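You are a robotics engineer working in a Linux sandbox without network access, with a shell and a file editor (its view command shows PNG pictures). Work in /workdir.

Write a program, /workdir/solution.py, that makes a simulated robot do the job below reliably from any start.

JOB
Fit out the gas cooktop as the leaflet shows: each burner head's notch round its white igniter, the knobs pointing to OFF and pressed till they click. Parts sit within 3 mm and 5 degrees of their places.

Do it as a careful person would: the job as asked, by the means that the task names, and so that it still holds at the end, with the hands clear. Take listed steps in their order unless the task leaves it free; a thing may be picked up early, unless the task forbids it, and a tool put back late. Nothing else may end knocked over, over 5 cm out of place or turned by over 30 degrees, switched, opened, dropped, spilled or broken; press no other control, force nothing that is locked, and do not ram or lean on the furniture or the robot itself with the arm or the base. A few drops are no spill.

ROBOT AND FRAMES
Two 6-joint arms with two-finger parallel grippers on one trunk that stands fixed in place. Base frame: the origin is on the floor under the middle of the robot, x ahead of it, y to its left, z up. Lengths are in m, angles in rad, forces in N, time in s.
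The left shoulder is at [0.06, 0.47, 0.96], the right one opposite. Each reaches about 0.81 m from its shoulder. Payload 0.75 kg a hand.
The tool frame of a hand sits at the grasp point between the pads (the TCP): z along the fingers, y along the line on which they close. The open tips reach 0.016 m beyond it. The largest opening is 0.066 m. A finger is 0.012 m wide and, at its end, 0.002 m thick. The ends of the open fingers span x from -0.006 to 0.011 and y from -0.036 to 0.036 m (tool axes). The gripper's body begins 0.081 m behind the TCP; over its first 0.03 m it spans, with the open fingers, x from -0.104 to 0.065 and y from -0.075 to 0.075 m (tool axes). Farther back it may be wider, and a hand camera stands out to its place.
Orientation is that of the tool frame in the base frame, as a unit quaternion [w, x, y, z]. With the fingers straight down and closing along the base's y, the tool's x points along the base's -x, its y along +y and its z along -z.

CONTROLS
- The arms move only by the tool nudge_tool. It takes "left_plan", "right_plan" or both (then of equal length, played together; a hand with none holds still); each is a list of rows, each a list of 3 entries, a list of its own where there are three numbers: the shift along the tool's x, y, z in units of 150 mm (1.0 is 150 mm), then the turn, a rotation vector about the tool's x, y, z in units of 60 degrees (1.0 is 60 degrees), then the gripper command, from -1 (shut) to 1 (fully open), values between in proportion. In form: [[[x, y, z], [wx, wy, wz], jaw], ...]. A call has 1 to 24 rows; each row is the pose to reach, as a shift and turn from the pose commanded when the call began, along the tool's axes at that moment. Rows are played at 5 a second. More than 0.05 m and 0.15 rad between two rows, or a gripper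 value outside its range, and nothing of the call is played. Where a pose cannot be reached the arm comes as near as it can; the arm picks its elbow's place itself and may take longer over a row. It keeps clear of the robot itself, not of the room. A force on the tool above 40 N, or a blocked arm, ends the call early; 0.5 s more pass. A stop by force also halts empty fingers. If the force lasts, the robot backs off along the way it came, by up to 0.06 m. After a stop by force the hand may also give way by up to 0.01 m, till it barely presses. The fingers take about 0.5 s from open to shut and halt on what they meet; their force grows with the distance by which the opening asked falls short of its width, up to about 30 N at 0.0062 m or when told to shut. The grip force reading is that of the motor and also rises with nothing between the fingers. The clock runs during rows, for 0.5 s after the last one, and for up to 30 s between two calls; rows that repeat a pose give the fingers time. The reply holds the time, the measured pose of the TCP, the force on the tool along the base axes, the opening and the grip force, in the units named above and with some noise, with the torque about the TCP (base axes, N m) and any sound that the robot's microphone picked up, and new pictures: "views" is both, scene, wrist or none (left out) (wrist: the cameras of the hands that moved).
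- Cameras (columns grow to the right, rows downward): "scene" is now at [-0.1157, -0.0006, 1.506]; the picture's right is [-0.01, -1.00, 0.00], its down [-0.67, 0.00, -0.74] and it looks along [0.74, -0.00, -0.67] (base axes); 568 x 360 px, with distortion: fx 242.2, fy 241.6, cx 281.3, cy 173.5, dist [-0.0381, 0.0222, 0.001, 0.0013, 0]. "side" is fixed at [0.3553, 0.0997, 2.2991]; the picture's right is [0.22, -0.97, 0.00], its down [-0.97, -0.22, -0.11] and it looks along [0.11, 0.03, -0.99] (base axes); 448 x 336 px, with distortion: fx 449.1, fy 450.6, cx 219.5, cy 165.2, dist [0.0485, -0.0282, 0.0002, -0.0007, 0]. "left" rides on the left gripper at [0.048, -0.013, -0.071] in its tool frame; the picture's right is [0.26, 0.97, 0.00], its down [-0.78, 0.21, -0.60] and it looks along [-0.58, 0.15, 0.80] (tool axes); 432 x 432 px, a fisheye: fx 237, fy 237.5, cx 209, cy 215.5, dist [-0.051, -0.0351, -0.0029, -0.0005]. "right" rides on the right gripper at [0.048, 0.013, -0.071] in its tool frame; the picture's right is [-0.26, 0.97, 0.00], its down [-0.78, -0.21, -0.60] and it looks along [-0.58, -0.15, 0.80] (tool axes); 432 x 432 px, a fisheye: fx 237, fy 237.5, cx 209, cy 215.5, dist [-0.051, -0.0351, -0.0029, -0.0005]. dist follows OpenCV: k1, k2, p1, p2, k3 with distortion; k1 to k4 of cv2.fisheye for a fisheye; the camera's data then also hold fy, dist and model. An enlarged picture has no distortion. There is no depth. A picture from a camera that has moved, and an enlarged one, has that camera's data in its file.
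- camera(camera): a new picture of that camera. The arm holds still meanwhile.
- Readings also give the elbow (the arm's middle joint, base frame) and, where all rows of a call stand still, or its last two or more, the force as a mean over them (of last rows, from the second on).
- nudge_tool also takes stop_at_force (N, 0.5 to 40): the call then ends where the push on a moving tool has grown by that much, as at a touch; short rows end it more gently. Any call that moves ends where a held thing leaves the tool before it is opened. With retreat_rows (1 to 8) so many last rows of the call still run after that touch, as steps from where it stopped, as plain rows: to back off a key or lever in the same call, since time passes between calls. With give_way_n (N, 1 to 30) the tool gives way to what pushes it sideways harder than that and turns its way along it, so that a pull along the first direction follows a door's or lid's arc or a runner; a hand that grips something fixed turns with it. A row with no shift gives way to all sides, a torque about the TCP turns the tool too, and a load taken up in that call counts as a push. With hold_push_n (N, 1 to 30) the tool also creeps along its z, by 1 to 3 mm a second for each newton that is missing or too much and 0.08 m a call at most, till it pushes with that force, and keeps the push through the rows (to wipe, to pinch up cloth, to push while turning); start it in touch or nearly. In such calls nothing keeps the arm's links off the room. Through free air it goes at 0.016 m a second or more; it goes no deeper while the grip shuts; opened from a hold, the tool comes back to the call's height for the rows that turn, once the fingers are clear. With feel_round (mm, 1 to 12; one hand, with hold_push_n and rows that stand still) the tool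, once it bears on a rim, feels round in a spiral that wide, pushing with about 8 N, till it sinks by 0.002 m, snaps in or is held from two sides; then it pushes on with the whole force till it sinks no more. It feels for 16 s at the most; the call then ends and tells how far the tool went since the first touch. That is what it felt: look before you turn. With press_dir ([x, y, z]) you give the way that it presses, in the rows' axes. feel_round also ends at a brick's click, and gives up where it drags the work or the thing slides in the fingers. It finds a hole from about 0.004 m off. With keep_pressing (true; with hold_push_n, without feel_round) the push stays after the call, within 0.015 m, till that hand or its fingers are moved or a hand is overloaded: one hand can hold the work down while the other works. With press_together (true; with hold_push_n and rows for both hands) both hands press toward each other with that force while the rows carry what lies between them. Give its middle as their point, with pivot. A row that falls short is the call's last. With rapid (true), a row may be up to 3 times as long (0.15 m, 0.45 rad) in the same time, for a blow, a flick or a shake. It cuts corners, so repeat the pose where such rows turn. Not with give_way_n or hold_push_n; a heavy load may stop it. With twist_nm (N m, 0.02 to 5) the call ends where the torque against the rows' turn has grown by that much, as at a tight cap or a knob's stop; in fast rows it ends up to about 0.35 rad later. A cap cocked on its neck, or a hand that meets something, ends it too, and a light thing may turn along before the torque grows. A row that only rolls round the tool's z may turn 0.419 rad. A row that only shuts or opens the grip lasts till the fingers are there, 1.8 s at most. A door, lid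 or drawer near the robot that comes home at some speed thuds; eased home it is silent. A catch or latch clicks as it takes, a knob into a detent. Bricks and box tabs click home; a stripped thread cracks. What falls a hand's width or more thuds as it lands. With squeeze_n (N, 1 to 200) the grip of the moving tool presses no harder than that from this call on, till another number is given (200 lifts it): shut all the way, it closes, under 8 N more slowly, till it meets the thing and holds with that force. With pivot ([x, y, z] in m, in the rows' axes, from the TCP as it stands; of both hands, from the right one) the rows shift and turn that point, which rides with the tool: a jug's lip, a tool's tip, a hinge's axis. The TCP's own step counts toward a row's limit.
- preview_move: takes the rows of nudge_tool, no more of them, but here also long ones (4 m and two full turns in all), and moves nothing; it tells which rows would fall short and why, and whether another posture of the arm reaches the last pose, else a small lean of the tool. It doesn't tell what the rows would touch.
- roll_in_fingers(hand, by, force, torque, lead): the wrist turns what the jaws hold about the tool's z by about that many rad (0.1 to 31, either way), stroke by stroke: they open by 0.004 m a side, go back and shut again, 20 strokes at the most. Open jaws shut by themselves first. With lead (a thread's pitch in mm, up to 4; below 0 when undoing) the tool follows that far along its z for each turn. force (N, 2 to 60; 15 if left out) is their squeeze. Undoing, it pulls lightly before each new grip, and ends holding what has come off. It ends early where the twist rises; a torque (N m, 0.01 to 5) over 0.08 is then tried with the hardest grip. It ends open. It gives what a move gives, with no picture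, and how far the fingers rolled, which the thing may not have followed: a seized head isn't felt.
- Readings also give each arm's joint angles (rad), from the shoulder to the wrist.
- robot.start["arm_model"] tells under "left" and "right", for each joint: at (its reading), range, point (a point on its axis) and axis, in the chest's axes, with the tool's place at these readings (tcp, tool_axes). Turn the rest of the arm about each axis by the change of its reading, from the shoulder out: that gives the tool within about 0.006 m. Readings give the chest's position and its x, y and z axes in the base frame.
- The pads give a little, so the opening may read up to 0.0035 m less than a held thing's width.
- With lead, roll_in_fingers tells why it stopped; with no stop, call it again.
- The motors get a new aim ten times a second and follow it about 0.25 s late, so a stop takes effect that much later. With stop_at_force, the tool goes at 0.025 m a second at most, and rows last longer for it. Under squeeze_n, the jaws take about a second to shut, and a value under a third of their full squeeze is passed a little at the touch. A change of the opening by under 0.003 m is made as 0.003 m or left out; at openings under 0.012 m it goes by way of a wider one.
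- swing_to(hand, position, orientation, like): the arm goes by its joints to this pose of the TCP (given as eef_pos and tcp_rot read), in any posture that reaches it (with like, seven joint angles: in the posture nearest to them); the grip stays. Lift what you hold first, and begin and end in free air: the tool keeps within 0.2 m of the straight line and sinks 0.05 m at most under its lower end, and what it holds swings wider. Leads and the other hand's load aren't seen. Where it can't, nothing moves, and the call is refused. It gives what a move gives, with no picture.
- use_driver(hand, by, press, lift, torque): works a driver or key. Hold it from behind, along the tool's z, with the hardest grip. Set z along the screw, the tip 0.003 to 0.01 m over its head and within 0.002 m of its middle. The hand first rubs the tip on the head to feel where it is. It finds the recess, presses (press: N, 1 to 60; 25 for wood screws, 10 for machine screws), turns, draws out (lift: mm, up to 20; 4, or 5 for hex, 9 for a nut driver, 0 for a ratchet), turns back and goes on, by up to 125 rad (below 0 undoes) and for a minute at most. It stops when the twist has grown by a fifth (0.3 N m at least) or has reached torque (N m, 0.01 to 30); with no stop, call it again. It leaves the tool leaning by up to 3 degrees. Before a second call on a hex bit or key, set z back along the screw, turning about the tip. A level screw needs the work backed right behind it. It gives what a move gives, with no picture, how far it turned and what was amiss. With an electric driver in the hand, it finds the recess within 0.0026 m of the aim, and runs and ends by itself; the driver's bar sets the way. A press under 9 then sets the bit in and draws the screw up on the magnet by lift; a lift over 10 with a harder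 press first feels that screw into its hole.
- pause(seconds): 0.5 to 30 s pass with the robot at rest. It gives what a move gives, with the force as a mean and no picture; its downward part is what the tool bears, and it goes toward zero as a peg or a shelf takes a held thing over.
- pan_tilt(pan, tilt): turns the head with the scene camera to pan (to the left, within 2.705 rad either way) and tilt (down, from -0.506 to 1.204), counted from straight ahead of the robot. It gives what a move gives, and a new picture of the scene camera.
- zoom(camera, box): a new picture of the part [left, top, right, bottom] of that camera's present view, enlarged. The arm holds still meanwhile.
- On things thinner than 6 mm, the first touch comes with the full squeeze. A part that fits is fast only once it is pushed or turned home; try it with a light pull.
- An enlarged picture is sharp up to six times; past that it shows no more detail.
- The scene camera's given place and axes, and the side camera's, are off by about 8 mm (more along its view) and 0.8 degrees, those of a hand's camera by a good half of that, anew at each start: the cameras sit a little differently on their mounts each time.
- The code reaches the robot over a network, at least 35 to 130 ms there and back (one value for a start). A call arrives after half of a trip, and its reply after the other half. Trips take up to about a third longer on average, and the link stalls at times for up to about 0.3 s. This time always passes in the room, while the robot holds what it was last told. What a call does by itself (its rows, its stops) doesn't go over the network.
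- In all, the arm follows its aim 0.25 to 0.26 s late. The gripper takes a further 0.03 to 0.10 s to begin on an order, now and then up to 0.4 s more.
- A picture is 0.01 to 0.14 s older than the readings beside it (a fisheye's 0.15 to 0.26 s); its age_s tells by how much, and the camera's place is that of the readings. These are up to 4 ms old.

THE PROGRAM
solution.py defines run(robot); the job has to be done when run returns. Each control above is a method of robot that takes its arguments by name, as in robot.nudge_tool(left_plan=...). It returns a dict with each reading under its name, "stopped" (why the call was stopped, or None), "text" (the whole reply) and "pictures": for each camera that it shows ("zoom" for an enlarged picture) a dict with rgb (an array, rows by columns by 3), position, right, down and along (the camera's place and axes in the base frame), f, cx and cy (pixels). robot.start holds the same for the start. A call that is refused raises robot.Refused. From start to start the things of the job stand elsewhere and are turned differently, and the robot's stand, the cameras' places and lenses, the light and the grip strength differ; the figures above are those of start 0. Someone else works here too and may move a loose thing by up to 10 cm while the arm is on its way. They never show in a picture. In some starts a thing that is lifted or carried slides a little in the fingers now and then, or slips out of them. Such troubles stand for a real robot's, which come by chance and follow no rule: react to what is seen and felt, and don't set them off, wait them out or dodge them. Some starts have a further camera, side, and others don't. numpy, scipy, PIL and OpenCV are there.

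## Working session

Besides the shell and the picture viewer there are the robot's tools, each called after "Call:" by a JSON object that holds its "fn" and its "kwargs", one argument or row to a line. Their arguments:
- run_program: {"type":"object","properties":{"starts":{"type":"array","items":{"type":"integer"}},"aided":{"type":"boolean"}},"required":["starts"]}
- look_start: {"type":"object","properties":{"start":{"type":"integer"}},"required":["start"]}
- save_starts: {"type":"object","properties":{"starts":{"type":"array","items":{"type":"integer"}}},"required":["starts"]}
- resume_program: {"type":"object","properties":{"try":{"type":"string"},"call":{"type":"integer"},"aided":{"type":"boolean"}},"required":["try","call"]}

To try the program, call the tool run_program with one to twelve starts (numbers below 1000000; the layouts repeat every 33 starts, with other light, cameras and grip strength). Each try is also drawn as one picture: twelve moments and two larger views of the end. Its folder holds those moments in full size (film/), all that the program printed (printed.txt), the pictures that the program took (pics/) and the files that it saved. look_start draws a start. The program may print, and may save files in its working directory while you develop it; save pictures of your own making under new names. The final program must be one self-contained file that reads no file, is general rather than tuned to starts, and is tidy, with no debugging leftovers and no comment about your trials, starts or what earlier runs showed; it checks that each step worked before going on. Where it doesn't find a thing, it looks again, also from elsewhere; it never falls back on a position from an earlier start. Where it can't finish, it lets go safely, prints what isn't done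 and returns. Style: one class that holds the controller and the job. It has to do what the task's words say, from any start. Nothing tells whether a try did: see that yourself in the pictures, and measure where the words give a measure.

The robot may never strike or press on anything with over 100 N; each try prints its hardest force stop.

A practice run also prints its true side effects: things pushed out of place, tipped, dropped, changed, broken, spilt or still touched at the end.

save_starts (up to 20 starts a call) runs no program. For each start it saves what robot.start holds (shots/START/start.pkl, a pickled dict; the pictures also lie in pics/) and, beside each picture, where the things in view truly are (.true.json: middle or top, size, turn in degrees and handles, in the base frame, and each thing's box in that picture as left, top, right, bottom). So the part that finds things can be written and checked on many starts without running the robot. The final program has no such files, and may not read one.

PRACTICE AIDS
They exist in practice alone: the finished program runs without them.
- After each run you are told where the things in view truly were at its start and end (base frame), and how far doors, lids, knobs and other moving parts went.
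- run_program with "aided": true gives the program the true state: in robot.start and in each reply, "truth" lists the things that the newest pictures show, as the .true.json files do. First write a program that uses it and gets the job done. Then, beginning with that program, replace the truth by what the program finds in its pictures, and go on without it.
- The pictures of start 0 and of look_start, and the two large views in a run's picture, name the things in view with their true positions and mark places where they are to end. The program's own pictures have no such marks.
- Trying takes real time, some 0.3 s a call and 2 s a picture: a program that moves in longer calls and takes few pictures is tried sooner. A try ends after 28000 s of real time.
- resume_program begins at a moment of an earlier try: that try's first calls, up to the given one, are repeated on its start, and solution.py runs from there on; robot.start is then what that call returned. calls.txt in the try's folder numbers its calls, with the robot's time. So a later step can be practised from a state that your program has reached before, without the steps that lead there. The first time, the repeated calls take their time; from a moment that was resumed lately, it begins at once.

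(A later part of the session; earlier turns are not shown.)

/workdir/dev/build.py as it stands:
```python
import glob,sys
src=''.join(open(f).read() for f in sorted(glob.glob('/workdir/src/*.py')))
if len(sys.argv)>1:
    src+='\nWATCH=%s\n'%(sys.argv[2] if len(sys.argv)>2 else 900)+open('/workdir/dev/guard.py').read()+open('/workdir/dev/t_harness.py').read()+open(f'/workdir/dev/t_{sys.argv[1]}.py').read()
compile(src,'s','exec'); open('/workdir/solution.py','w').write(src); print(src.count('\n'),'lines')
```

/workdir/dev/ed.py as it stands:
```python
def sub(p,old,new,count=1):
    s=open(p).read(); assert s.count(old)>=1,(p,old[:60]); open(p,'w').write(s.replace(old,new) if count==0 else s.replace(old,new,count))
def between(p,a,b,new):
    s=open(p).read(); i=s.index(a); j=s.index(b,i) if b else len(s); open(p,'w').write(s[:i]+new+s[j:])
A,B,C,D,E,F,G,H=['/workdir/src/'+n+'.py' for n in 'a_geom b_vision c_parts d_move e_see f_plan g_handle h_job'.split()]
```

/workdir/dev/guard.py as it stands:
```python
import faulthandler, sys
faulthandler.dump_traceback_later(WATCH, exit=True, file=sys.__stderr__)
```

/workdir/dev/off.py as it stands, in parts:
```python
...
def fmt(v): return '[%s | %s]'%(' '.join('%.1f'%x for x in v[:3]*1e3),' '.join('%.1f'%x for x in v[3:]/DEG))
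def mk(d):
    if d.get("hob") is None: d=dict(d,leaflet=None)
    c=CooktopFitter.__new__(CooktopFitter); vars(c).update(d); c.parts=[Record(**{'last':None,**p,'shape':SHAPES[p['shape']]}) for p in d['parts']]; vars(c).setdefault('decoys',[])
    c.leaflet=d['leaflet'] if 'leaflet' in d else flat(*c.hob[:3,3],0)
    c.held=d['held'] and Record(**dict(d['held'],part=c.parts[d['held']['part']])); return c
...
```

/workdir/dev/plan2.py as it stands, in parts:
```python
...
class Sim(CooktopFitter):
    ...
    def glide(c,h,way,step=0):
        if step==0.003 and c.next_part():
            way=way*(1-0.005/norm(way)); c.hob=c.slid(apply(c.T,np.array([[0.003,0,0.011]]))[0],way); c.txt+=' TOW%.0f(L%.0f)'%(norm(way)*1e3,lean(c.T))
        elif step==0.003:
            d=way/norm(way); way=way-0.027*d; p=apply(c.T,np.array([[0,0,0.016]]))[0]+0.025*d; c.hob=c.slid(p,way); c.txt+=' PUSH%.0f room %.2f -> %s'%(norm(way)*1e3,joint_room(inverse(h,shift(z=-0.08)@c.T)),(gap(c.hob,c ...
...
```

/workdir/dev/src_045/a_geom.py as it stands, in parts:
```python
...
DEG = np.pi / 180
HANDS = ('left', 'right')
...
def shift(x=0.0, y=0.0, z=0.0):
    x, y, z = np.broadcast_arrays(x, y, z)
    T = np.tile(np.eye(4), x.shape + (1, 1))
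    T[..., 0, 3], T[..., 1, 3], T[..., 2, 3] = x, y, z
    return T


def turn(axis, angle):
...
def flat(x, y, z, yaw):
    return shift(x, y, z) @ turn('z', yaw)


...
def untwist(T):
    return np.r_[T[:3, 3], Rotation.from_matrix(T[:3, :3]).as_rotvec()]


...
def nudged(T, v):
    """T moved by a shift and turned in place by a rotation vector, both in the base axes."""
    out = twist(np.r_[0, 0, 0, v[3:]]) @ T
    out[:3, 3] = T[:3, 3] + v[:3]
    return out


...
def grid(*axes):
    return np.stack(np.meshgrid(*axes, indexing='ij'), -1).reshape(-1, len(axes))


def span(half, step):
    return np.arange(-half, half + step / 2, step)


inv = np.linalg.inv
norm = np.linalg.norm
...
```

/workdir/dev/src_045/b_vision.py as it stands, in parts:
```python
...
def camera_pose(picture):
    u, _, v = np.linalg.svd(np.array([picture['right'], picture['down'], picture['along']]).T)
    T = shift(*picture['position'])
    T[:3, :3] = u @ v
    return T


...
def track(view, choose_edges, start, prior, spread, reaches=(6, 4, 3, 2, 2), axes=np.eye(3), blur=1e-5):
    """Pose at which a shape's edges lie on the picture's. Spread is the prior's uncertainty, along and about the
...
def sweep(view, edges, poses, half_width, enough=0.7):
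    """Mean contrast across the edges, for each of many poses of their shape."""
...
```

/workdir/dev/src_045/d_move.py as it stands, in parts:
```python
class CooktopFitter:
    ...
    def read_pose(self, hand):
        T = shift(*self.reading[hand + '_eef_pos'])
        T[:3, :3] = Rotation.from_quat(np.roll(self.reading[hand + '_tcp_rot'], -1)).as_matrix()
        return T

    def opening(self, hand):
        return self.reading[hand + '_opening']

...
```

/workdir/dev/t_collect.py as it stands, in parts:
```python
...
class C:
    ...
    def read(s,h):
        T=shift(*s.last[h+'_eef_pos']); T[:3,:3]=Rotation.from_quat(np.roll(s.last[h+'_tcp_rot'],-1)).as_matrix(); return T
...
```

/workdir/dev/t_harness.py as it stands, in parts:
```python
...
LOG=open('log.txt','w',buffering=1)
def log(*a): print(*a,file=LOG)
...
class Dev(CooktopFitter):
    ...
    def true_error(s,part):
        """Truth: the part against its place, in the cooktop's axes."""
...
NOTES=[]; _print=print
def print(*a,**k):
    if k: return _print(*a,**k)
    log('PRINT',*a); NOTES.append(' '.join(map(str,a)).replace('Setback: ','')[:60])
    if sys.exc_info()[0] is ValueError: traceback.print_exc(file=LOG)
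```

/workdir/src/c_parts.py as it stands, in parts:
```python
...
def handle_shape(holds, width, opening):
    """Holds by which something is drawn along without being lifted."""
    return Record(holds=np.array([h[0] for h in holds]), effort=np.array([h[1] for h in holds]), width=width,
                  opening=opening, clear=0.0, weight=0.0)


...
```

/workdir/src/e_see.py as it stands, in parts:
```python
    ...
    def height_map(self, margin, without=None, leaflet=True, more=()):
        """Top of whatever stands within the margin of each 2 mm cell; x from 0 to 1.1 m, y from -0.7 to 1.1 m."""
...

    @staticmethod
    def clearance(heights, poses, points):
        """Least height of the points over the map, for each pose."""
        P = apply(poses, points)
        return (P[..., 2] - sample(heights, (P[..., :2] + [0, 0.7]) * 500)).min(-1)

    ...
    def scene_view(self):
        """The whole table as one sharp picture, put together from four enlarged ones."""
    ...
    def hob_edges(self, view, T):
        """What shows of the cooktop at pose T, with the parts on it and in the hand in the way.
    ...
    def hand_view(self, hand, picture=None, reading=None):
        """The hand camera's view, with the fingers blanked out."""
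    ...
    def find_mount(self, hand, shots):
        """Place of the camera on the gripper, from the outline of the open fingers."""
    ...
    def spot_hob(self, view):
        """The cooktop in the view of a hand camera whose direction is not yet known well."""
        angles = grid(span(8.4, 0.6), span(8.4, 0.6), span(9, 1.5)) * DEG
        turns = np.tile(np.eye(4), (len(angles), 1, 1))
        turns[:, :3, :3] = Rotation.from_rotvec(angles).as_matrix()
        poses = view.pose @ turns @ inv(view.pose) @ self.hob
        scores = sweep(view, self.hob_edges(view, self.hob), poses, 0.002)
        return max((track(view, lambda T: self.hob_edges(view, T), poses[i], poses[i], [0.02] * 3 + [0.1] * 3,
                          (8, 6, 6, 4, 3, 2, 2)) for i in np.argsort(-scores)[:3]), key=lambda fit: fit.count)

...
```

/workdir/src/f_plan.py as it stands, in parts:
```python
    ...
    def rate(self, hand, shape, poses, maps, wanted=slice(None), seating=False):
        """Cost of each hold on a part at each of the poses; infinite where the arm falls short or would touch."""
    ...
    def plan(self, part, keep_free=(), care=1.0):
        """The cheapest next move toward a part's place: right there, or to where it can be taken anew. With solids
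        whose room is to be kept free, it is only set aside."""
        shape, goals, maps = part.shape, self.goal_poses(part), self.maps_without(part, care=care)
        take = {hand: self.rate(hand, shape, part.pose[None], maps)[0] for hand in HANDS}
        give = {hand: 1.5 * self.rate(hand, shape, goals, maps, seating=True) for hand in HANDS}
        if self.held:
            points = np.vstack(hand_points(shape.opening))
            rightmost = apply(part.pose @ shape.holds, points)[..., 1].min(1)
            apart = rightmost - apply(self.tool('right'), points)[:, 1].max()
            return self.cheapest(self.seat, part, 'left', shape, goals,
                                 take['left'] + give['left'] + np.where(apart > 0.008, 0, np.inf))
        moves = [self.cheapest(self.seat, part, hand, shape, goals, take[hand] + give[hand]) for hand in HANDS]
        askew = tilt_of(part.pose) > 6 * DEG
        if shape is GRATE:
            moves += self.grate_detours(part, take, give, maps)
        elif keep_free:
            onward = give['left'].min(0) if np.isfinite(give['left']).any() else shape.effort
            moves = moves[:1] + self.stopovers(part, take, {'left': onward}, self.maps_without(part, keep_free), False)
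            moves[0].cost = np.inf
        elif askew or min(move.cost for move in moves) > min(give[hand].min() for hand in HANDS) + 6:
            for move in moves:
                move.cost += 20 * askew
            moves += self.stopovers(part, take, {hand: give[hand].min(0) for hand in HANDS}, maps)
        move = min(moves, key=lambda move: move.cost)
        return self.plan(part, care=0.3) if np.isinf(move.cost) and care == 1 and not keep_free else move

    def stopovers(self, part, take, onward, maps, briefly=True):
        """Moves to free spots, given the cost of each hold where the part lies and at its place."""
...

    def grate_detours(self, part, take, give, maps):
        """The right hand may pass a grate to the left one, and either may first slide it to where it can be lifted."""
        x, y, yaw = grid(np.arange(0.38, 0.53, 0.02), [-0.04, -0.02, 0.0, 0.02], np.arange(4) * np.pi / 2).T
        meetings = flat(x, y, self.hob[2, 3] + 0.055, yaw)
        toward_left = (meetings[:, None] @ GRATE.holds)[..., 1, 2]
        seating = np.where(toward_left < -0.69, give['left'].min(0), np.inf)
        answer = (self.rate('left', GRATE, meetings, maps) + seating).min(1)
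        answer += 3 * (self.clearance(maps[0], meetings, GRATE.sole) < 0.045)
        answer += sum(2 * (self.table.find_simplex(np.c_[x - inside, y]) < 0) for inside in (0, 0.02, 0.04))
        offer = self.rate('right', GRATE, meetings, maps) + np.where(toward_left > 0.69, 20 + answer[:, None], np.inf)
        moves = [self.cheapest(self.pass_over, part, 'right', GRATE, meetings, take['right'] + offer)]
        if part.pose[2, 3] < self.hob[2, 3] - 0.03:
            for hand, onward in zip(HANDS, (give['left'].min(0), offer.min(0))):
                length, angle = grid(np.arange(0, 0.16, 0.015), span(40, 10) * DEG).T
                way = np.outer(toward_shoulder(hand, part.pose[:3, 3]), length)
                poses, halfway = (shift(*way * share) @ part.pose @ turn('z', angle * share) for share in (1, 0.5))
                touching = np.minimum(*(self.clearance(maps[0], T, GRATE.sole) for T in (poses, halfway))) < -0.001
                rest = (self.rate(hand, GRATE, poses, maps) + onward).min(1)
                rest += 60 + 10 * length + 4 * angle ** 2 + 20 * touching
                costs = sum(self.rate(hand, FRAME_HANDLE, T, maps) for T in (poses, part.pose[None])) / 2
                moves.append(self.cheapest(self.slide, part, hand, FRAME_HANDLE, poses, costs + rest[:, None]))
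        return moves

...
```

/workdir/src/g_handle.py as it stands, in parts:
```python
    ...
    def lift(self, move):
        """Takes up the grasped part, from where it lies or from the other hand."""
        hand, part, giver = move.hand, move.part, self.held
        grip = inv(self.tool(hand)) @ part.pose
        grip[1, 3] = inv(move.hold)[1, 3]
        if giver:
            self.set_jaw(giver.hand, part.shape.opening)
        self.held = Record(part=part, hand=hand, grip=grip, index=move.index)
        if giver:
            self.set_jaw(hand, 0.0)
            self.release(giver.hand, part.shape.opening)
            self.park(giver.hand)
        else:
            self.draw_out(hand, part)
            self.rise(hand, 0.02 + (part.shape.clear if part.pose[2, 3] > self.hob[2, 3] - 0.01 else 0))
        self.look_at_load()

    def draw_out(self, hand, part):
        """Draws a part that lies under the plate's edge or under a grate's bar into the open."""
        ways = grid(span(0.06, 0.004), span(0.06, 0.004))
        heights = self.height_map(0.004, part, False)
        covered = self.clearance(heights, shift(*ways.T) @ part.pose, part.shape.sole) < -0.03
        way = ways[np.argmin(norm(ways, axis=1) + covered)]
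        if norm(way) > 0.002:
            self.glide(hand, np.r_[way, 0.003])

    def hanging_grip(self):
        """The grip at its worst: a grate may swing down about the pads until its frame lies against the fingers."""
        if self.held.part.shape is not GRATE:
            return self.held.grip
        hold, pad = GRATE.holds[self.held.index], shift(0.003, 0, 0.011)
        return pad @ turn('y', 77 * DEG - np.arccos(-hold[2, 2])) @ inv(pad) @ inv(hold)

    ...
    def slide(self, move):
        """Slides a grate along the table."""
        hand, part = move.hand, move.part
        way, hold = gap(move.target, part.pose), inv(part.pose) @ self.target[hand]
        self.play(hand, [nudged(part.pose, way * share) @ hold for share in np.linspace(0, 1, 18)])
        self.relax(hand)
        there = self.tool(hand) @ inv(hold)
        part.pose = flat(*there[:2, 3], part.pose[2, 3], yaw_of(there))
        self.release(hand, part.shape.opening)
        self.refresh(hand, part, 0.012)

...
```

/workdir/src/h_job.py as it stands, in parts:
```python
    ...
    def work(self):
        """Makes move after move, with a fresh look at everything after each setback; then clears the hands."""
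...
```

View /workdir/pics/m.png

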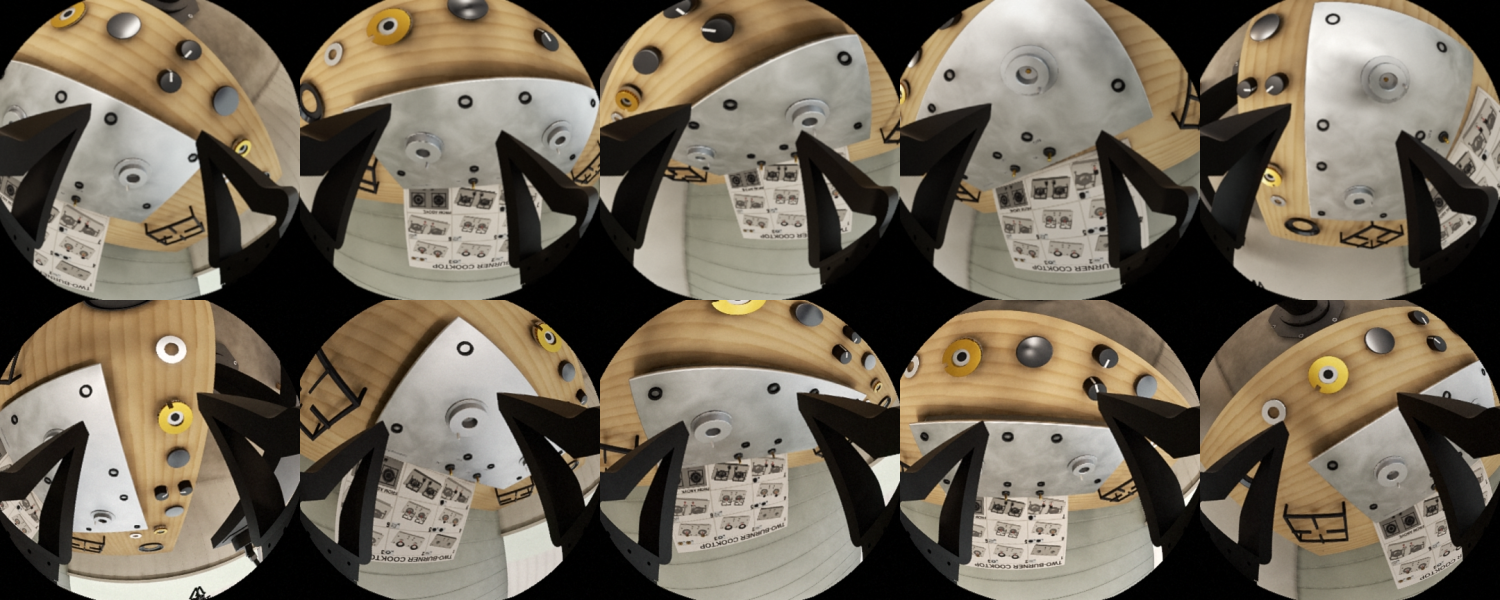

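```bash
cd /workdir; cat > /tmp/cal3.py <<'E'
exec(open('/workdir/dev/off.py').read())
def shots_of(run):
    d=f'/workdir/runs/{run}/'; nominal={}; true=None
    for f in sorted(glob.glob(d+'view_*.pkl'),key=lambda f:int(f.split('_')[-1][:-4])):
        hand,pic,st=pickle.load(open(f,'rb'))
        if true is None: true=mk(st)
        if hand not in nominal: nominal[hand]=inv(mk(st).read_pose(hand))@camera_pose(pic)
        if len(nominal)==2: break
    c=mk(pickle.load(open(d+'state_7.pkl','rb'))); out={}
    for hand in nominal:
        out[hand]=[]
        for f in sorted(glob.glob(d+f'pics/0*_{hand}.json'))[1:6]:
            pic=json.load(open(f)); pic['rgb']=np.array(I.open(f[:-4]+'png').convert('RGB')); out[hand].append((pic,camera_pose(pic)@inv(nominal[hand])))
    return c,out,true,nominal
if __name__=='__main__' and 'cal3' in sys.argv[0]:
  for run in sys.argv[1:]:
    c,shots,true,nominal=shots_of(run)
    for hand in shots:
        c.find_mount(hand,shots[hand]); txt='%s %s mount %s offs %s:'%(run,hand,fmt(untwist(inv(nominal[hand])@c.mount[hand])),(true.offsets[hand]/DEG).round(1))
        for pic,reading in shots[hand]:
            v=c.hand_view(hand,pic,reading); f=c.spot_hob(v); txt+=' %.2f/%d'%(f.support,f.count)
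        print(txt,flush=True)
E
timeout 250 python3 /tmp/cal3.py 046_start54 046_start120 046_start148
```

```text
046_start54 left mount [-0.7 1.1 6.0 | -0.3 0.2 0.2] offs [ 0.6  0.1 -0.3  0.6  0.5 -0.2]: 0.99/217 0.99/207 0.96/245 0.98/246 0.96/283
046_start54 right mount [2.3 5.8 9.5 | 0.1 0.2 -0.5] offs [-0.7 -0.5 -0.1  4.2 -2.3 -2.4]: 0.52/128 0.56/118 0.32/75 0.67/170 0.98/113
046_start120 left mount [-0.2 1.8 -0.9 | -0.1 0.6 0.1] offs [ 0.7  0.1 -0.3  0.7  0.5 -0. ]: 0.99/208 1.00/223 0.98/235 0.98/246 0.96/270
046_start120 right mount [3.8 2.6 -9.1 | -0.8 -0.1 0.2] offs [-0.4 -0.1 -0.7  3.6 -2.2 -2. ]: 0.98/237 0.98/195 0.94/242 1.00/251 0.99/139
046_start148 left mount [0.2 2.5 0.8 | 0.4 0.2 0.3] offs [ 0.3  0.2 -0.3 -1.2  1.3  1.9]: 1.00/205 1.00/227 0.96/243 1.00/246 0.99/289
046_start148 right mount [1.8 2.9 -5.9 | -0.5 0.3 0.1] offs [ 1.4  0.3 -0.2 -3.7  0.4  5.5]: 0.99/246 0.96/192 0.93/241 0.92/216 0.97/155
```

```bash
cd /workdir; cat > /tmp/v8.py <<'E'
exec(open('/tmp/cal3.py').read())
rng=np.random.default_rng(int(sys.argv[1])); tot=np.zeros(4); N=0
for run in sys.argv[2:]:
    c,shots,true,nominal=shots_of(run); H=c.hob
    for hand in shots:
        c.find_mount(hand,shots[hand])
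        for trial in range(2):
            c.hob=H if trial==0 else nudged(H,np.r_[rng.normal(0,0.009,2),rng.normal(0,0.005),0,0,rng.normal(0,0.015)]); txt='%s %s %d:'%(run[4:],hand[0],trial)
            for pic,reading in shots[hand]:
                view=c.hand_view(hand,pic,reading)
                angles = grid(span(8.4, 0.6), span(8.4, 0.6), span(9, 1.5)) * DEG
                turns = np.tile(np.eye(4), (len(angles), 1, 1)); turns[:, :3, :3] = Rotation.from_rotvec(angles).as_matrix()
                poses = view.pose @ turns @ inv(view.pose) @ c.hob
                scores = sweep(view, c.hob_edges(view, c.hob), poses, 0.002); top=np.argsort(-scores)[:3]
                tr=lambda T,r: track(view, lambda T: c.hob_edges(view, T), T, T, [0.02] * 3 + [0.1] * 3,r)
                best=lambda fs: max(fs,key=lambda f:f.count)
                a=best([tr(poses[i],(8,6,6,4,3,2,2)) for i in top])
                b=best([tr(poses[i],(16,16,12,12,8,6,4,3,2,2)) for i in top])
                d=best([tr(poses[i],(24,24,16,16,12,8,6,4,3,2,2)) for i in top])
                e=best([a,b,d])
                r=[f.support>0.85 for f in (a,b,d,e)]; tot+=r; N+=1
                txt+=' |'+('' if all(r) else ' '.join('%.2f'%f.support for f in (a,b,d)))
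            print(txt,flush=True)
print(tot,N)
E
(timeout 500 python3 /tmp/v8.py 0 046_start54 046_start120 046_start148 046_start70 045_start87 > /tmp/o0.txt 2>&1 &); timeout 500 python3 /tmp/v8.py 1 046_start137 046_start103 045_start115 045_start58 045_start45 > /tmp/o1.txt 2>&1; sleep 8; cat /tmp/o0.txt /tmp/o1.txt
```

```text
start54 l 0: | | | | |
start54 l 1: | | | | |
start54 r 0: |0.52 0.52 1.00 |0.56 0.97 0.98 |0.32 0.96 0.96 |0.67 1.00 1.00 |
start54 r 1: |0.51 1.00 1.00 |0.54 0.54 0.98 |0.43 0.96 0.96 |0.41 1.00 1.00 |0.61 0.98 0.98
start120 l 0: | | | | |
start120 l 1: | | | | |
start120 r 0: | | | | |
start120 r 1: |0.76 0.98 0.98 |0.51 0.97 0.98 |0.33 0.94 0.94 | |0.74 0.99 0.99
start148 l 0: | | | | |
start148 l 1: | | | | |
start148 r 0: | | | | |
start148 r 1: |0.74 0.99 0.99 |0.45 0.96 0.96 | | |
start70 l 0: | | | | |
start70 l 1: |0.54 0.98 0.98 |0.65 1.00 1.00 |0.50 0.96 0.96 | |
start70 r 0: | | | | |
start70 r 1: | | | | |
start87 l 0: | | | | |
start87 l 1: | | | | |
start87 r 0: | | | | |
start87 r 1: |0.61 0.99 0.99 | | | |
[ 81.  98. 100. 100.] 100
start137 l 0: | | | | |
start137 l 1: | | | | |
start137 r 0: | | | | |
start137 r 1: | |0.53 0.95 0.95 | | |
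start103 l 0: | | | | |
start103 l 1: | | | | |
start103 r 0: | | | | |
start103 r 1: | | | | |
start115 l 0: | | | | |
start115 l 1: | | | | |
start115 r 0: | | | | |
start115 r 1: | | | | |
start58 l 0: | | | | |
start58 l 1: |0.37 0.31 0.99 |0.26 0.51 0.97 |0.31 0.36 0.97 |0.42 0.98 0.98 |0.37 0.98 0.98
start58 r 0: | | | | |
start58 r 1: | | | | |
start45 l 0: |0.60 0.99 0.99 | | | |
start45 l 1: | | | |0.54 0.96 0.96 |
start45 r 0: | |0.73 0.96 0.97 |0.49 0.96 0.96 | |
start45 r 1: |0.53 0.98 0.98 |0.43 0.42 0.54 |0.34 0.96 0.96 |0.48 0.97 0.97 |0.55 0.93 0.93
[85. 96. 99. 99.] 100
```

```bash
cd /workdir; cat > /tmp/e3.py <<'E'
exec(open('/workdir/dev/ed.py').read())
sub(E,"(8, 6, 6, 4, 3, 2, 2)) for i in np.argsort(-scores)[:3]), key=lambda fit: fit.count)","(24, 24, 16, 16, 12, 8, 6, 4, 3, 2, 2)) for i in np.argsort(-scores)[:3]),\n                   key=lambda fit: fit.count)")
between(G,'    def draw_out(self, hand, part):','    def hanging_grip','')
sub(G,'''            self.draw_out(hand, part)
''','''            way = self.way_out(part, 0.004)
            if norm(way) > 0.002:
                self.glide(hand, np.r_[way, 0.003])
''')
sub(G,'"""Slides a grate along the table."""','"""Slides a part along what it lies on."""')
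sub(F,'''    @staticmethod
    def cheapest(''','''    def way_out(self, part, margin):
        """The shortest way by which a part gets so far clear of the plate's edge and the grates' bars above it."""
        ways = grid(span(0.06, 0.004), span(0.06, 0.004))
        heights = self.height_map(margin, part, False)
        covered = self.clearance(heights, shift(*ways.T) @ part.pose, part.shape.sole) < -0.03
        return ways[np.argmin(norm(ways, axis=1) + covered)]

    @staticmethod
    def cheapest(''')
sub(F,'''            moves += self.stopovers(part, take, {hand: give[hand].min(0) for hand in HANDS}, maps)
''','''            moves += self.stopovers(part, take, {hand: give[hand].min(0) for hand in HANDS}, maps)
        if shape.radius < 0.05 and all(np.isinf(costs).all() for costs in take.values()):
            moves += self.drags(part, maps)
''')
sub(F,'''    def grate_detours(''','''    def drags(self, part, maps):
        """Moves that draw a small part into the open by a pinch off its middle."""
        shape, way = part.shape, self.way_out(part, 0.012)
        holds = shift(-0.011 * shape.holds[:, 1, 1], 0.011 * shape.holds[:, 0, 1]) @ shape.holds
        handle = handle_shape(list(zip(holds, shape.effort)), shape.width, shape.opening)
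        poses = np.array([shift(*way, 0.002) @ part.pose, part.pose])
        return [self.cheapest(self.slide, part, hand, handle, poses, self.rate(hand, handle, poses, maps).sum(0)[None])
                for hand in HANDS if way.any()]

    def grate_detours(''')
E
python3 /tmp/e3.py; cat > dev/t_e.py <<'E'
class Plough(Dev):
    def plan(s,part,keep_free=(),care=1.0):
        if keep_free: return Record(cost=np.inf)
        return Dev.plan(s,part,keep_free,care)
    def carry_out(s,b):
        log('HOBREL',b.part.shape.name,(inv(s.hob)@b.part.pose)[:3,3]*1e3); Dev.carry_out(s,b)
    def shut_on(s,hand,name,width,squeeze):
        try: Dev.shut_on(s,hand,name,width,squeeze)
        finally: log(s.n,'SHUT',name,s.opening(hand),width)
    def push_back(s): s.pushes=9
def run(robot):
    s=Plough(robot)
    try:
        s.work()
        s.scene_view(); log('END',[s.true_error(p) for p in s.parts])
    except Exception as e: traceback.print_exc(file=LOG); NOTES.append('EXC '+repr(e)[:80])
    _print(NOTES)
E
cat > /tmp/v9.py <<'E'
exec(open('/workdir/dev/off.py').read())
c=mk(pickle.load(open('/workdir/runs/046_start103/state_7.pkl','rb'))); c.table=Delaunay(grid([0.3,0.8],[-0.4,0.7])); c.hob_home=c.hob
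for i in (2,3,4,5,8,10):
    p=c.parts[i]; old=p.pose; txt=p.shape.name
    for side in (-0.15,0.0,0.15):
      for extra in (0,0.005,0.01):
        p.pose=flat(*(c.hob@shift(0.115+p.shape.radius+extra,side))[:2,3],old[2,3],np.random.rand()*6)
        m=c.plan(p); txt+=' %s%s%.0f/%.0f'%(m.action.__name__[:2],m.hand[0],np.arccos(-m.hold[2,2])/DEG,m.cost)
      txt+=' |'
    print(txt,flush=True); p.pose=old
E
timeout 250 python3 /tmp/v9.py
```

```text
large burner head sll0/4 pul9/8 sel17/4 | pul18/8 sel17/6 pul9/7 | sll24/3 sll24/3 pul24/7 |
small burner head sll24/9 sll17/5 sel17/6 | sll17/4 sll17/2 sel0/3 | sll17/4 sll17/2 slr24/4 |
large burner cap sel18/9 sel17/7 sel17/5 | sll9/3 sel17/4 sel17/3 | sel18/6 sel17/4 sel17/3 |
small burner cap sel18/inf sll9/6 sel9/5 | sll17/4 sll17/2 sel17/4 | sll17/4 sll24/3 sel17/4 |
bezel sll9/6 sll9/4 sel35/11 | sll9/4 sll17/4 sel35/8 | sll24/4 sll17/4 sel35/8 |
knob sel18/inf sll9/4 sel18/inf | sll24/5 sll9/3 sll9/3 | sel18/inf sll17/4 sll17/4 |
```

```bash
cd /workdir; cat > /tmp/e4.py <<'E'
exec(open('/workdir/dev/ed.py').read())
sub(G,'self.way_out(part, 0.004)','self.way_out(part)')
sub(F,'''    def way_out(self, part, margin):
        """The shortest way by which a part gets so far clear of the plate's edge and the grates' bars above it."""''','''    def way_out(self, part):
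        """The shortest way by which a part gets out from under the plate's edge or a grate's bars."""''')
sub(F,'heights = self.height_map(margin, part, False)\n        covered','heights = self.height_map(0.004, part, False)\n        covered')
sub(F,'''        shape, way = part.shape, self.way_out(part, 0.012)
        holds = shift(-0.011 * shape.holds[:, 1, 1], 0.011 * shape.holds[:, 0, 1]) @ shape.holds
        handle = handle_shape(list(zip(holds, shape.effort)), shape.width, shape.opening)
''','''        shape, way = part.shape, self.way_out(part)
        holds = shift(-0.011 * shape.holds[:, 1, 1], 0.011 * shape.holds[:, 0, 1]) @ shape.holds
        handle = handle_shape([*zip(holds, shape.effort), *zip(turn('z', np.pi / 2) @ holds, shape.effort)],
                              shape.width, shape.opening)
''')
E
python3 /tmp/e4.py; timeout 250 python3 /tmp/v9.py; python3 dev/build.py e 6000
```

```text
large burner head sll0/3 pul9/8 sel17/6 | pul18/8 pul0/7 pul9/7 | sll17/2 pul17/8 pul9/7 |
small burner head sll9/4 sll0/3 sel0/3 | sll9/3 sll9/1 sel17/4 | sll17/4 sll17/2 sel9/3 |
large burner cap sll9/4 sel17/7 sel17/5 | sll17/2 sel17/4 sel17/3 | sll17/2 sel17/4 sel17/3 |
small burner cap sll9/5 sll9/4 sel9/4 | sll9/3 sll9/3 sel9/3 | sll17/4 sll24/3 sel17/4 |
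bezel sll9/4 sll9/4 pul9/11 | sll9/3 sll17/2 sel35/8 | sll24/4 sll17/2 sel35/8 |
knob sll35/14 sll9/4 sll9/4 | sll24/5 sll24/5 sll17/2 | sel18/inf sll17/4 sll24/3 |
1907 lines
```

Call:
{"fn": "run_program", "kwargs": {
  "starts": [181,153,170,182],
  "aided": true
}}

```text
start 181: the program ran to its end; ended at 1558 s after 919 calls; force stops 0; side effects: hob knob large on the floor; picture: runs/047_start181/film.png
truly, at the start (base frame, m): gas cooktop middle [0.632, 0.104, 0.777], turned 96.0 degrees; drip ring middle [0.516, 0.622, 0.747], turned -52.0 degrees; large burner head middle [0.398, -0.106, 0.752], turned 0.0 degrees; large burner cap middle [0.416, 0.231, 0.747], turned -82.0 degrees; burner grate middle [0.785, 0.497, 0.765], turned 120.0 degrees; knob bezel middle [0.412, 0.356, 0.744], turned 148.0 degrees; drip ring middle [0.47, -0.331, 0.747], turned -95.0 degrees; small burner head middle [0.598, 0.455, 0.752], turned -157.0 degrees; small burner cap middle [0.424, 0.012, 0.747], turned -88.0 degrees; burner grate middle [0.726, -0.304, 0.765], turned -137.0 degrees; knob bezel middle [0.398, -0.205, 0.744], turned -90.0 degrees; control knob middle [0.401, 0.139, 0.752], turned 149.0 degrees; control knob middle [0.425, 0.076, 0.752], turned 20.0 degrees
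truly, at the end (base frame, m): gas cooktop middle [0.513, 0.142, 0.777], turned 120.0 degrees; drip ring middle [0.431, 0.23, 0.793], turned -39.0 degrees; large burner head middle [0.548, 0.026, 0.804], turned 123.0 degrees; large burner cap middle [0.547, 0.026, 0.817], turned -155.0 degrees; burner grate middle [0.428, 0.231, 0.811], turned -60.0 degrees; knob bezel middle [0.576, 0.231, 0.79], turned -151.0 degrees; drip ring middle [0.549, 0.028, 0.793], turned 27.0 degrees; small burner head middle [0.43, 0.23, 0.804], turned 120.0 degrees; small burner cap middle [0.431, 0.23, 0.817], turned -128.0 degrees; burner grate middle [0.549, 0.027, 0.811], turned -150.0 degrees; knob bezel middle [0.622, 0.154, 0.79], turned -92.0 degrees; control knob middle [0.742, 0.107, 0.013], turned 163.0 degrees; control knob middle [0.402, 0.068, 0.752], turned 25.0 degrees
['the large burner head is not where it was', 'stopped in row 4 (left hand): the held thing left the tool; ', 'stopped in row 1 (right hand): the held thing left the tool;', 'the knob is out of reach', 'the knob is not where it was', 'the knob is not where it was', 'the fingers missed the knob', 'the knob is out of reach', 'the fingers missed the knob', 'a pose was out of reach', 'a pose was out of reach', 'the fingers missed the knob', 'the fingers missed the knob', 'Not fitted: knob, knob']

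start 153: the program ran to its end; ended at 1138 s after 704 calls; force stops 0; side effects: hob knob large on the floor; picture: runs/047_start153/film.png
truly, at the start (base frame, m): gas cooktop middle [0.642, 0.091, 0.777], turned 96.0 degrees; drip ring middle [0.476, 0.638, 0.747], turned -151.0 degrees; large burner head middle [0.425, -0.047, 0.752], turned 23.0 degrees; large burner cap middle [0.399, 0.271, 0.747], turned -91.0 degrees; burner grate middle [0.769, 0.503, 0.765], turned -23.0 degrees; knob bezel middle [0.535, 0.453, 0.744], turned -66.0 degrees; drip ring middle [0.503, -0.302, 0.747], turned -166.0 degrees; small burner head middle [0.439, 0.394, 0.752], turned 131.0 degrees; small burner cap middle [0.41, 0.053, 0.747], turned 165.0 degrees; burner grate middle [0.747, -0.278, 0.765], turned 65.0 degrees; knob bezel middle [0.431, -0.163, 0.744], turned -94.0 degrees; control knob middle [0.382, 0.154, 0.752], turned -91.0 degrees; control knob middle [0.444, 0.163, 0.752], turned 130.0 degrees
truly, at the end (base frame, m): gas cooktop middle [0.509, 0.15, 0.777], turned 117.0 degrees; drip ring middle [0.433, 0.243, 0.793], turned -139.0 degrees; large burner head middle [0.537, 0.032, 0.804], turned 118.0 degrees; large burner cap middle [0.538, 0.032, 0.817], turned -168.0 degrees; burner grate middle [0.432, 0.242, 0.811], turned -153.0 degrees; knob bezel middle [0.579, 0.234, 0.79], turned -115.0 degrees; drip ring middle [0.538, 0.032, 0.793], turned 163.0 degrees; small burner head middle [0.432, 0.243, 0.804], turned 117.0 degrees; small burner cap middle [0.433, 0.242, 0.817], turned 99.0 degrees; burner grate middle [0.537, 0.032, 0.811], turned 117.0 degrees; knob bezel middle [0.618, 0.154, 0.79], turned 161.0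 degrees; control knob middle [0.443, 0.216, 0.019], turned -18.0 degrees; control knob middle [0.367, 0.137, 0.752], turned 144.0 degrees
['the small burner cap is not where it was', 'the small burner cap does not show in the fingers', 'the knob is out of reach', 'the knob is out of reach', 'the knob is not where it was', 'the knob is out of reach', 'the knob is not where it was', 'the knob is out of reach', 'Not fitted: knob, knob']

start 170: the program ran to its end; ended at 971 s after 583 calls; force stops 0; side effects: none; picture: runs/047_start170/film.png
truly, at the start (base frame, m): gas cooktop middle [0.645, 0.111, 0.777], turned -93.0 degrees; drip ring middle [0.45, 0.546, 0.747], turned -96.0 degrees; large burner head middle [0.406, -0.096, 0.752], turned 14.0 degrees; large burner cap middle [0.436, 0.298, 0.747], turned -85.0 degrees; burner grate middle [0.662, 0.58, 0.765], turned -43.0 degrees; knob bezel middle [0.445, 0.4, 0.744], turned -121.0 degrees; drip ring middle [0.489, -0.351, 0.747], turned -30.0 degrees; small burner head middle [0.572, 0.414, 0.752], turned -85.0 degrees; small burner cap middle [0.509, -0.203, 0.747], turned -69.0 degrees; burner grate middle [0.747, -0.295, 0.765], turned -93.0 degrees; knob bezel middle [0.414, -0.191, 0.744], turned -86.0 degrees; control knob middle [0.406, 0.022, 0.752], turned 57.0 degrees; control knob middle [0.423, 0.114, 0.752], turned 95.0 degrees
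truly, at the end (base frame, m): gas cooktop middle [0.568, 0.158, 0.777], turned -110.0 degrees; drip ring middle [0.635, 0.259, 0.793], turned 138.0 degrees; large burner head middle [0.635, 0.26, 0.804], turned -110.0 degrees; large burner cap middle [0.635, 0.26, 0.817], turned -166.0 degrees; burner grate middle [0.635, 0.259, 0.811], turned -110.0 degrees; knob bezel middle [0.49, 0.235, 0.79], turned -141.0 degrees; drip ring middle [0.556, 0.038, 0.793], turned 65.0 degrees; small burner head middle [0.555, 0.038, 0.804], turned -109.0 degrees; small burner cap middle [0.555, 0.037, 0.817], turned -134.0 degrees; burner grate middle [0.555, 0.038, 0.811], turned 70.0 degrees; knob bezel middle [0.459, 0.15, 0.79], turned -167.0 degrees; control knob middle [0.381, 0.033, 0.752], turned 64.0 degrees; control knob middle [0.489, 0.235, 0.807], turned -110.0 degrees
['the knob is out of reach', 'the knob is out of reach', 'the knob is out of reach', 'the knob is not where it was', 'the knob is out of reach', 'the knob is out of reach', 'the knob is not where it was', 'the knob is out of reach', 'Not fitted: knob']

start 182: the program ran to its end; ended at 960 s after 584 calls; force stops 1, the hardest at 40 N; side effects: none; picture: runs/047_start182/film.png
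truly, at the start (base frame, m): gas cooktop middle [0.623, 0.103, 0.777], turned -90.0 degrees; drip ring middle [0.476, 0.635, 0.747], turned 97.0 degrees; large burner head middle [0.423, -0.083, 0.752], turned -135.0 degrees; large burner cap middle [0.429, 0.176, 0.747], turned -74.0 degrees; burner grate middle [0.79, 0.445, 0.765], turned 178.0 degrees; knob bezel middle [0.457, 0.41, 0.744], turned -86.0 degrees; drip ring middle [0.467, -0.34, 0.747], turned -70.0 degrees; small burner head middle [0.561, 0.521, 0.752], turned 171.0 degrees; small burner cap middle [0.397, 0.096, 0.747], turned -85.0 degrees; burner grate middle [0.722, -0.235, 0.765], turned -174.0 degrees; knob bezel middle [0.459, -0.188, 0.744], turned -59.0 degrees; control knob middle [0.576, 0.391, 0.752], turned -52.0 degrees; control knob middle [0.439, 0.329, 0.752], turned -52.0 degrees
truly, at the end (base frame, m): gas cooktop middle [0.556, 0.151, 0.777], turned -105.0 degrees; drip ring middle [0.615, 0.256, 0.793], turned -22.0 degrees; large burner head middle [0.614, 0.257, 0.804], turned -106.0 degrees; large burner cap middle [0.614, 0.257, 0.817], turned -105.0 degrees; burner grate middle [0.612, 0.257, 0.811], turned 165.0 degrees; knob bezel middle [0.471, 0.22, 0.79], turned 109.0 degrees; drip ring middle [0.553, 0.03, 0.793], turned 24.0 degrees; small burner head middle [0.552, 0.03, 0.804], turned -104.0 degrees; small burner cap middle [0.553, 0.029, 0.817], turned -160.0 degrees; burner grate middle [0.552, 0.029, 0.811], turned -15.0 degrees; knob bezel middle [0.447, 0.133, 0.79], turned -30.0 degrees; control knob middle [0.471, 0.22, 0.807], turned -106.0 degrees; control knob middle [0.447, 0.133, 0.807], turned -104.0 degrees
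['stopped in row 7 (right hand): the force on the tool passed ', 'The cooktop is fitted out.']
```

```bash
cd /workdir; for s in 170 153; do echo == $s; awk '/HOBREL knob/{p=1} p' runs/047_start$s/log.txt | grep -E "HOBREL|PLAN|PRINT|STOP|FOUND|SHUT|part knob" | sed 's/np.float64//g; s/array//g' | cut -c1-200 | head -40; done
```

```text
== 170
HOBREL knob [-132.2  -90.   -46. ]
PLAN 10 knob left lean 18 cost inf seat [410.1 121.6 738.8] [486.5 237.6 792.8]
462 FOUND knob (([410.4, 122.3, 738.7]), 0) [((1.21), 410, 122, 739), ((0.91), 509, 92, 821), ((0.76), 489, 81, 832), ((0.75), 482, 234, 793)] TRUE [([0.49, 0.235, 0.79], 0), ([0.459, 0.15, 0.79], 0),
PRINT Setback: the knob is out of reach
HOBREL knob [-132.   -88.8  -46.1]
PLAN 10 knob left lean 18 cost inf seat [410.4 122.3 738.7] [486.  237.4 792.8]
472 FOUND knob (([410.7, 122. , 738.7]), 0) [((0.96), 411, 122, 739), ((0.83), 490, 86, 832), ((0.74), 469, 20, 830), ((0.72), 485, 71, 833)] TRUE [([0.49, 0.235, 0.79], 0), ([0.459, 0.15, 0.79], 0), 
PRINT Setback: the knob is out of reach
HOBREL knob [-131.6  -89.   -46.1]
PLAN 10 knob left lean 24 cost 6.7 slide [410.7 122.  738.7] [386.7 134.  740.7]
482  part knob [-1.6 -0.3 0.8 | 0.0 0.0 2.1] sup 0.77 47
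487  part knob [-0.0 -0.4 -0.2 | 0.0 0.0 -0.5] sup 0.65 47
489 SHUT knob 0.0339 0.035
495  part knob [-1.5 0.4 0.4 | 0.0 0.0 -0.0] sup 0.70 51
HOBREL knob [-158.9  -85.2  -45.1]
PLAN 10 knob left lean 0 cost 1.8 seat [386.3 134.9 739.7] [485.9 237.4 792.8]
498  part knob [-1.1 0.9 0.2 | -0.0 -0.0 -0.8] sup 0.81 59
500  part knob [0.1 0.0 -0.4 | 0.0 0.0 -0.4] sup 0.79 55
502 SHUT knob 0.0343 0.035
522  part knob [-0.2 0.4 0.7 | 0.0 0.0 -0.0] sup 0.88 64
HOBREL knob [-106.1 -183.3  -46.2]
PLAN 11 knob left lean 18 cost inf seat [403.3  24.7 738.6] [455.9 152.7 792.8]
524 FOUND knob (([452.1, 147.6, 792.8]), 0) [((0.82), 452, 148, 793), ((0.77), 498, 108, 832), ((0.75), 473, 3, 837), ((0.7), 468, 12, 830)] TRUE [([0.49, 0.235, 0.79], 0), ([0.459, 0.15, 0.79], 0), (
PRINT Setback: the knob is out of reach
HOBREL knob [-101.1  -50.9    8. ]
PLAN 11 knob left lean 0 cost 1.2 seat [452.1 147.6 792.8] [455.3 152.7 792.8]
534  part knob [-13.9 9.5 -0.2 | 0.0 0.0 134.3] sup 0.25 18
PRINT Setback: the knob is not where it was
541 FOUND knob (([379. ,  35.7, 738.8]), 0) [((1.28), 379, 36, 739), ((0.65), 363, 23, 739), ((0.56), 317, 544, 739), ((0.53), 317, -315, 739)] TRUE [([0.49, 0.235, 0.79], 0), ([0.459, 0.15, 0.79], 0)
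HOBREL knob [-132.1 -180.9  -46. ]
PLAN 11 knob left lean 18 cost inf seat [379.   35.7 738.8] [455.4 152.7 792.8]
544 FOUND knob (([379.4,  35.6, 738.8]), 0) [((1.2), 379, 36, 739), ((0.82), 363, 40, 744), ((0.68), 477, -1, 828), ((0.6), 467, 13, 830)] TRUE [([0.49, 0.235, 0.79], 0), ([0.459, 0.15, 0.79], 0), ([0
PRINT Setback: the knob is out of reach
HOBREL knob [-131.7 -180.9  -46. ]
PLAN 11 knob left lean 18 cost inf seat [379.4  35.6 738.8] [455.4 152.7 792.8]
554 FOUND knob False [((0.65), 467, 13, 830), ((0.64), 479, -1, 826), ((0.57), 442, 14, 823), ((0.54), 273, 52, 739)] TRUE [([0.49, 0.235, 0.79], 0), ([0.459, 0.15, 0.79], 0), ([0.381, 0.033, 0.752], 
556 FOUND knob (([597.5, 246.4, 809.6]), 33) [((0.88), 598, 246, 810), ((0.81), 604, 231, 835), ((0.8), 564, 263, 831), ((0.64), 589, 210, 829)] TRUE [([0.49, 0.235, 0.79], 0), ([0.459, 0.15, 0.79], 0
PRINT Setback: the knob is out of reach
HOBREL knob [ 2.3 91.4 24.8]
PLAN 11 knob left lean 0 cost 6.0 put_down [597.5 246.4 809.6] [490.  530.  738.8]
== 153
HOBREL knob [ 58.3 -43.8 -46. ]
PLAN 11 knob left lean 18 cost inf seat [443.1 168.9 741.3] [582.9 242.9 795.3]
641 FOUND knob False [((0.79), 407, 213, 828), ((0.77), 439, 201, 797), ((0.74), 528, 84, 839), ((0.68), 398, 233, 838)] TRUE [([0.579, 0.234, 0.79], 0), ([0.618, 0.154, 0.79], 0), ([0.443, 0.216, 0.0
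643 FOUND knob (([569. , 132.3, 833.1]), 0) [((0.81), 569, 132, 833), ((0.76), 571, 148, 826), ((0.65), 614, 169, 798), ((0.62), 583, 242, 795)] TRUE [([0.579, 0.234, 0.79], 0), ([0.618, 0.154, 0.79],
PRINT Setback: the knob is out of reach
HOBREL knob [111.1 -60.4 -46.1]
PLAN 11 knob left lean 18 cost inf seat [388.5 160.6 741.2] [583.1 243.3 795.3]
652 FOUND knob (([482.3,  91.3, 832.5]), 0) [((1.0), 482, 91, 833), ((0.76), 405, 211, 829), ((0.75), 384, 206, 834), ((0.69), 388, 254, 800)] TRUE [([0.579, 0.234, 0.79], 0), ([0.618, 0.154, 0.79], 0
PRINT Setback: the knob is out of reach
HOBREL knob [-36.5  47.3  45.8]
PLAN 11 knob left lean 17 cost 2.1 seat [569.  132.3 833.1] [583.1 243.3 795.3]
661  part knob [-1.5 0.8 0.3 | -0.0 0.0 133.5] sup 0.24 17
PRINT Setback: the knob is not where it was
668 FOUND knob (([373.2, 143.9, 741.3]), 0) [((1.25), 373, 144, 741), ((0.81), 362, 130, 741), ((0.64), 362, 157, 741), ((0.53), 321, 529, 741)] TRUE [([0.579, 0.234, 0.79], 0), ([0.618, 0.154, 0.79],
HOBREL knob [132.3 -52.5 -46. ]
PLAN 11 knob left lean 18 cost inf seat [373.2 143.9 741.3] [583.1 243.3 795.3]
671 FOUND knob False [((0.85), 455, 83, 849), ((0.78), 385, 199, 837), ((0.76), 372, 226, 836), ((0.72), 411, 231, 838)] TRUE [([0.579, 0.234, 0.79], 0), ([0.618, 0.154, 0.79], 0), ([0.443, 0.216, 0.0
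673 FOUND knob False [((0.74), 569, 151, 826), ((0.73), 584, 246, 795), ((0.62), 615, 169, 798), ((0.51), 584, 120, 833)] TRUE [([0.579, 0.234, 0.79], 0), ([0.618, 0.154, 0.79], 0), ([0.443, 0.216, 0.
677 FOUND knob (([550.9,  59.8, 832.8]), 28) [((0.93), 551, 60, 833), ((0.85), 559, -20, 843), ((0.7), 550, -34, 830), ((0.68), 605, -12, 833)] TRUE [([0.579, 0.234, 0.79], 0), ([0.618, 0.154, 0.79], 
PRINT Setback: the knob is out of reach
HOBREL knob [59.2 44.3 45.3]
PLAN 11 knob left lean 9 cost 1.8 seat [482.3  91.3 832.5] [583.  243.3 795.3]
687  part knob [11.3 -6.8 0.0 | -0.0 0.0 -30.5] sup 0.30 22
PRINT Setback: the knob is not where it was
694 FOUND knob (([373.2, 143.9, 741.3]), 0) [((1.07), 373, 144, 741), ((0.8), 362, 130, 741), ((0.62), 362, 157, 741), ((0.53), 322, 501, 741)] TRUE [([0.579, 0.234, 0.79], 0), ([0.618, 0.154, 0.79], 
HOBREL knob [132.3 -52.5 -46. ]
PLAN 11 knob left lean 18 cost inf seat [373.2 143.9 741.3] [583.1 243.3 795.3]
697 FOUND knob (([405.7, 227. , 838.5]), 36) [((0.87), 406, 227, 839), ((0.86), 453, 73, 833), ((0.76), 385, 199, 838), ((0.73), 469, 84, 833)] TRUE [([0.579, 0.234, 0.79], 0), ([0.618, 0.154, 0.79], 
PRINT Setback: the knob is out of reach
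PRINT Not fitted: knob, knob
```

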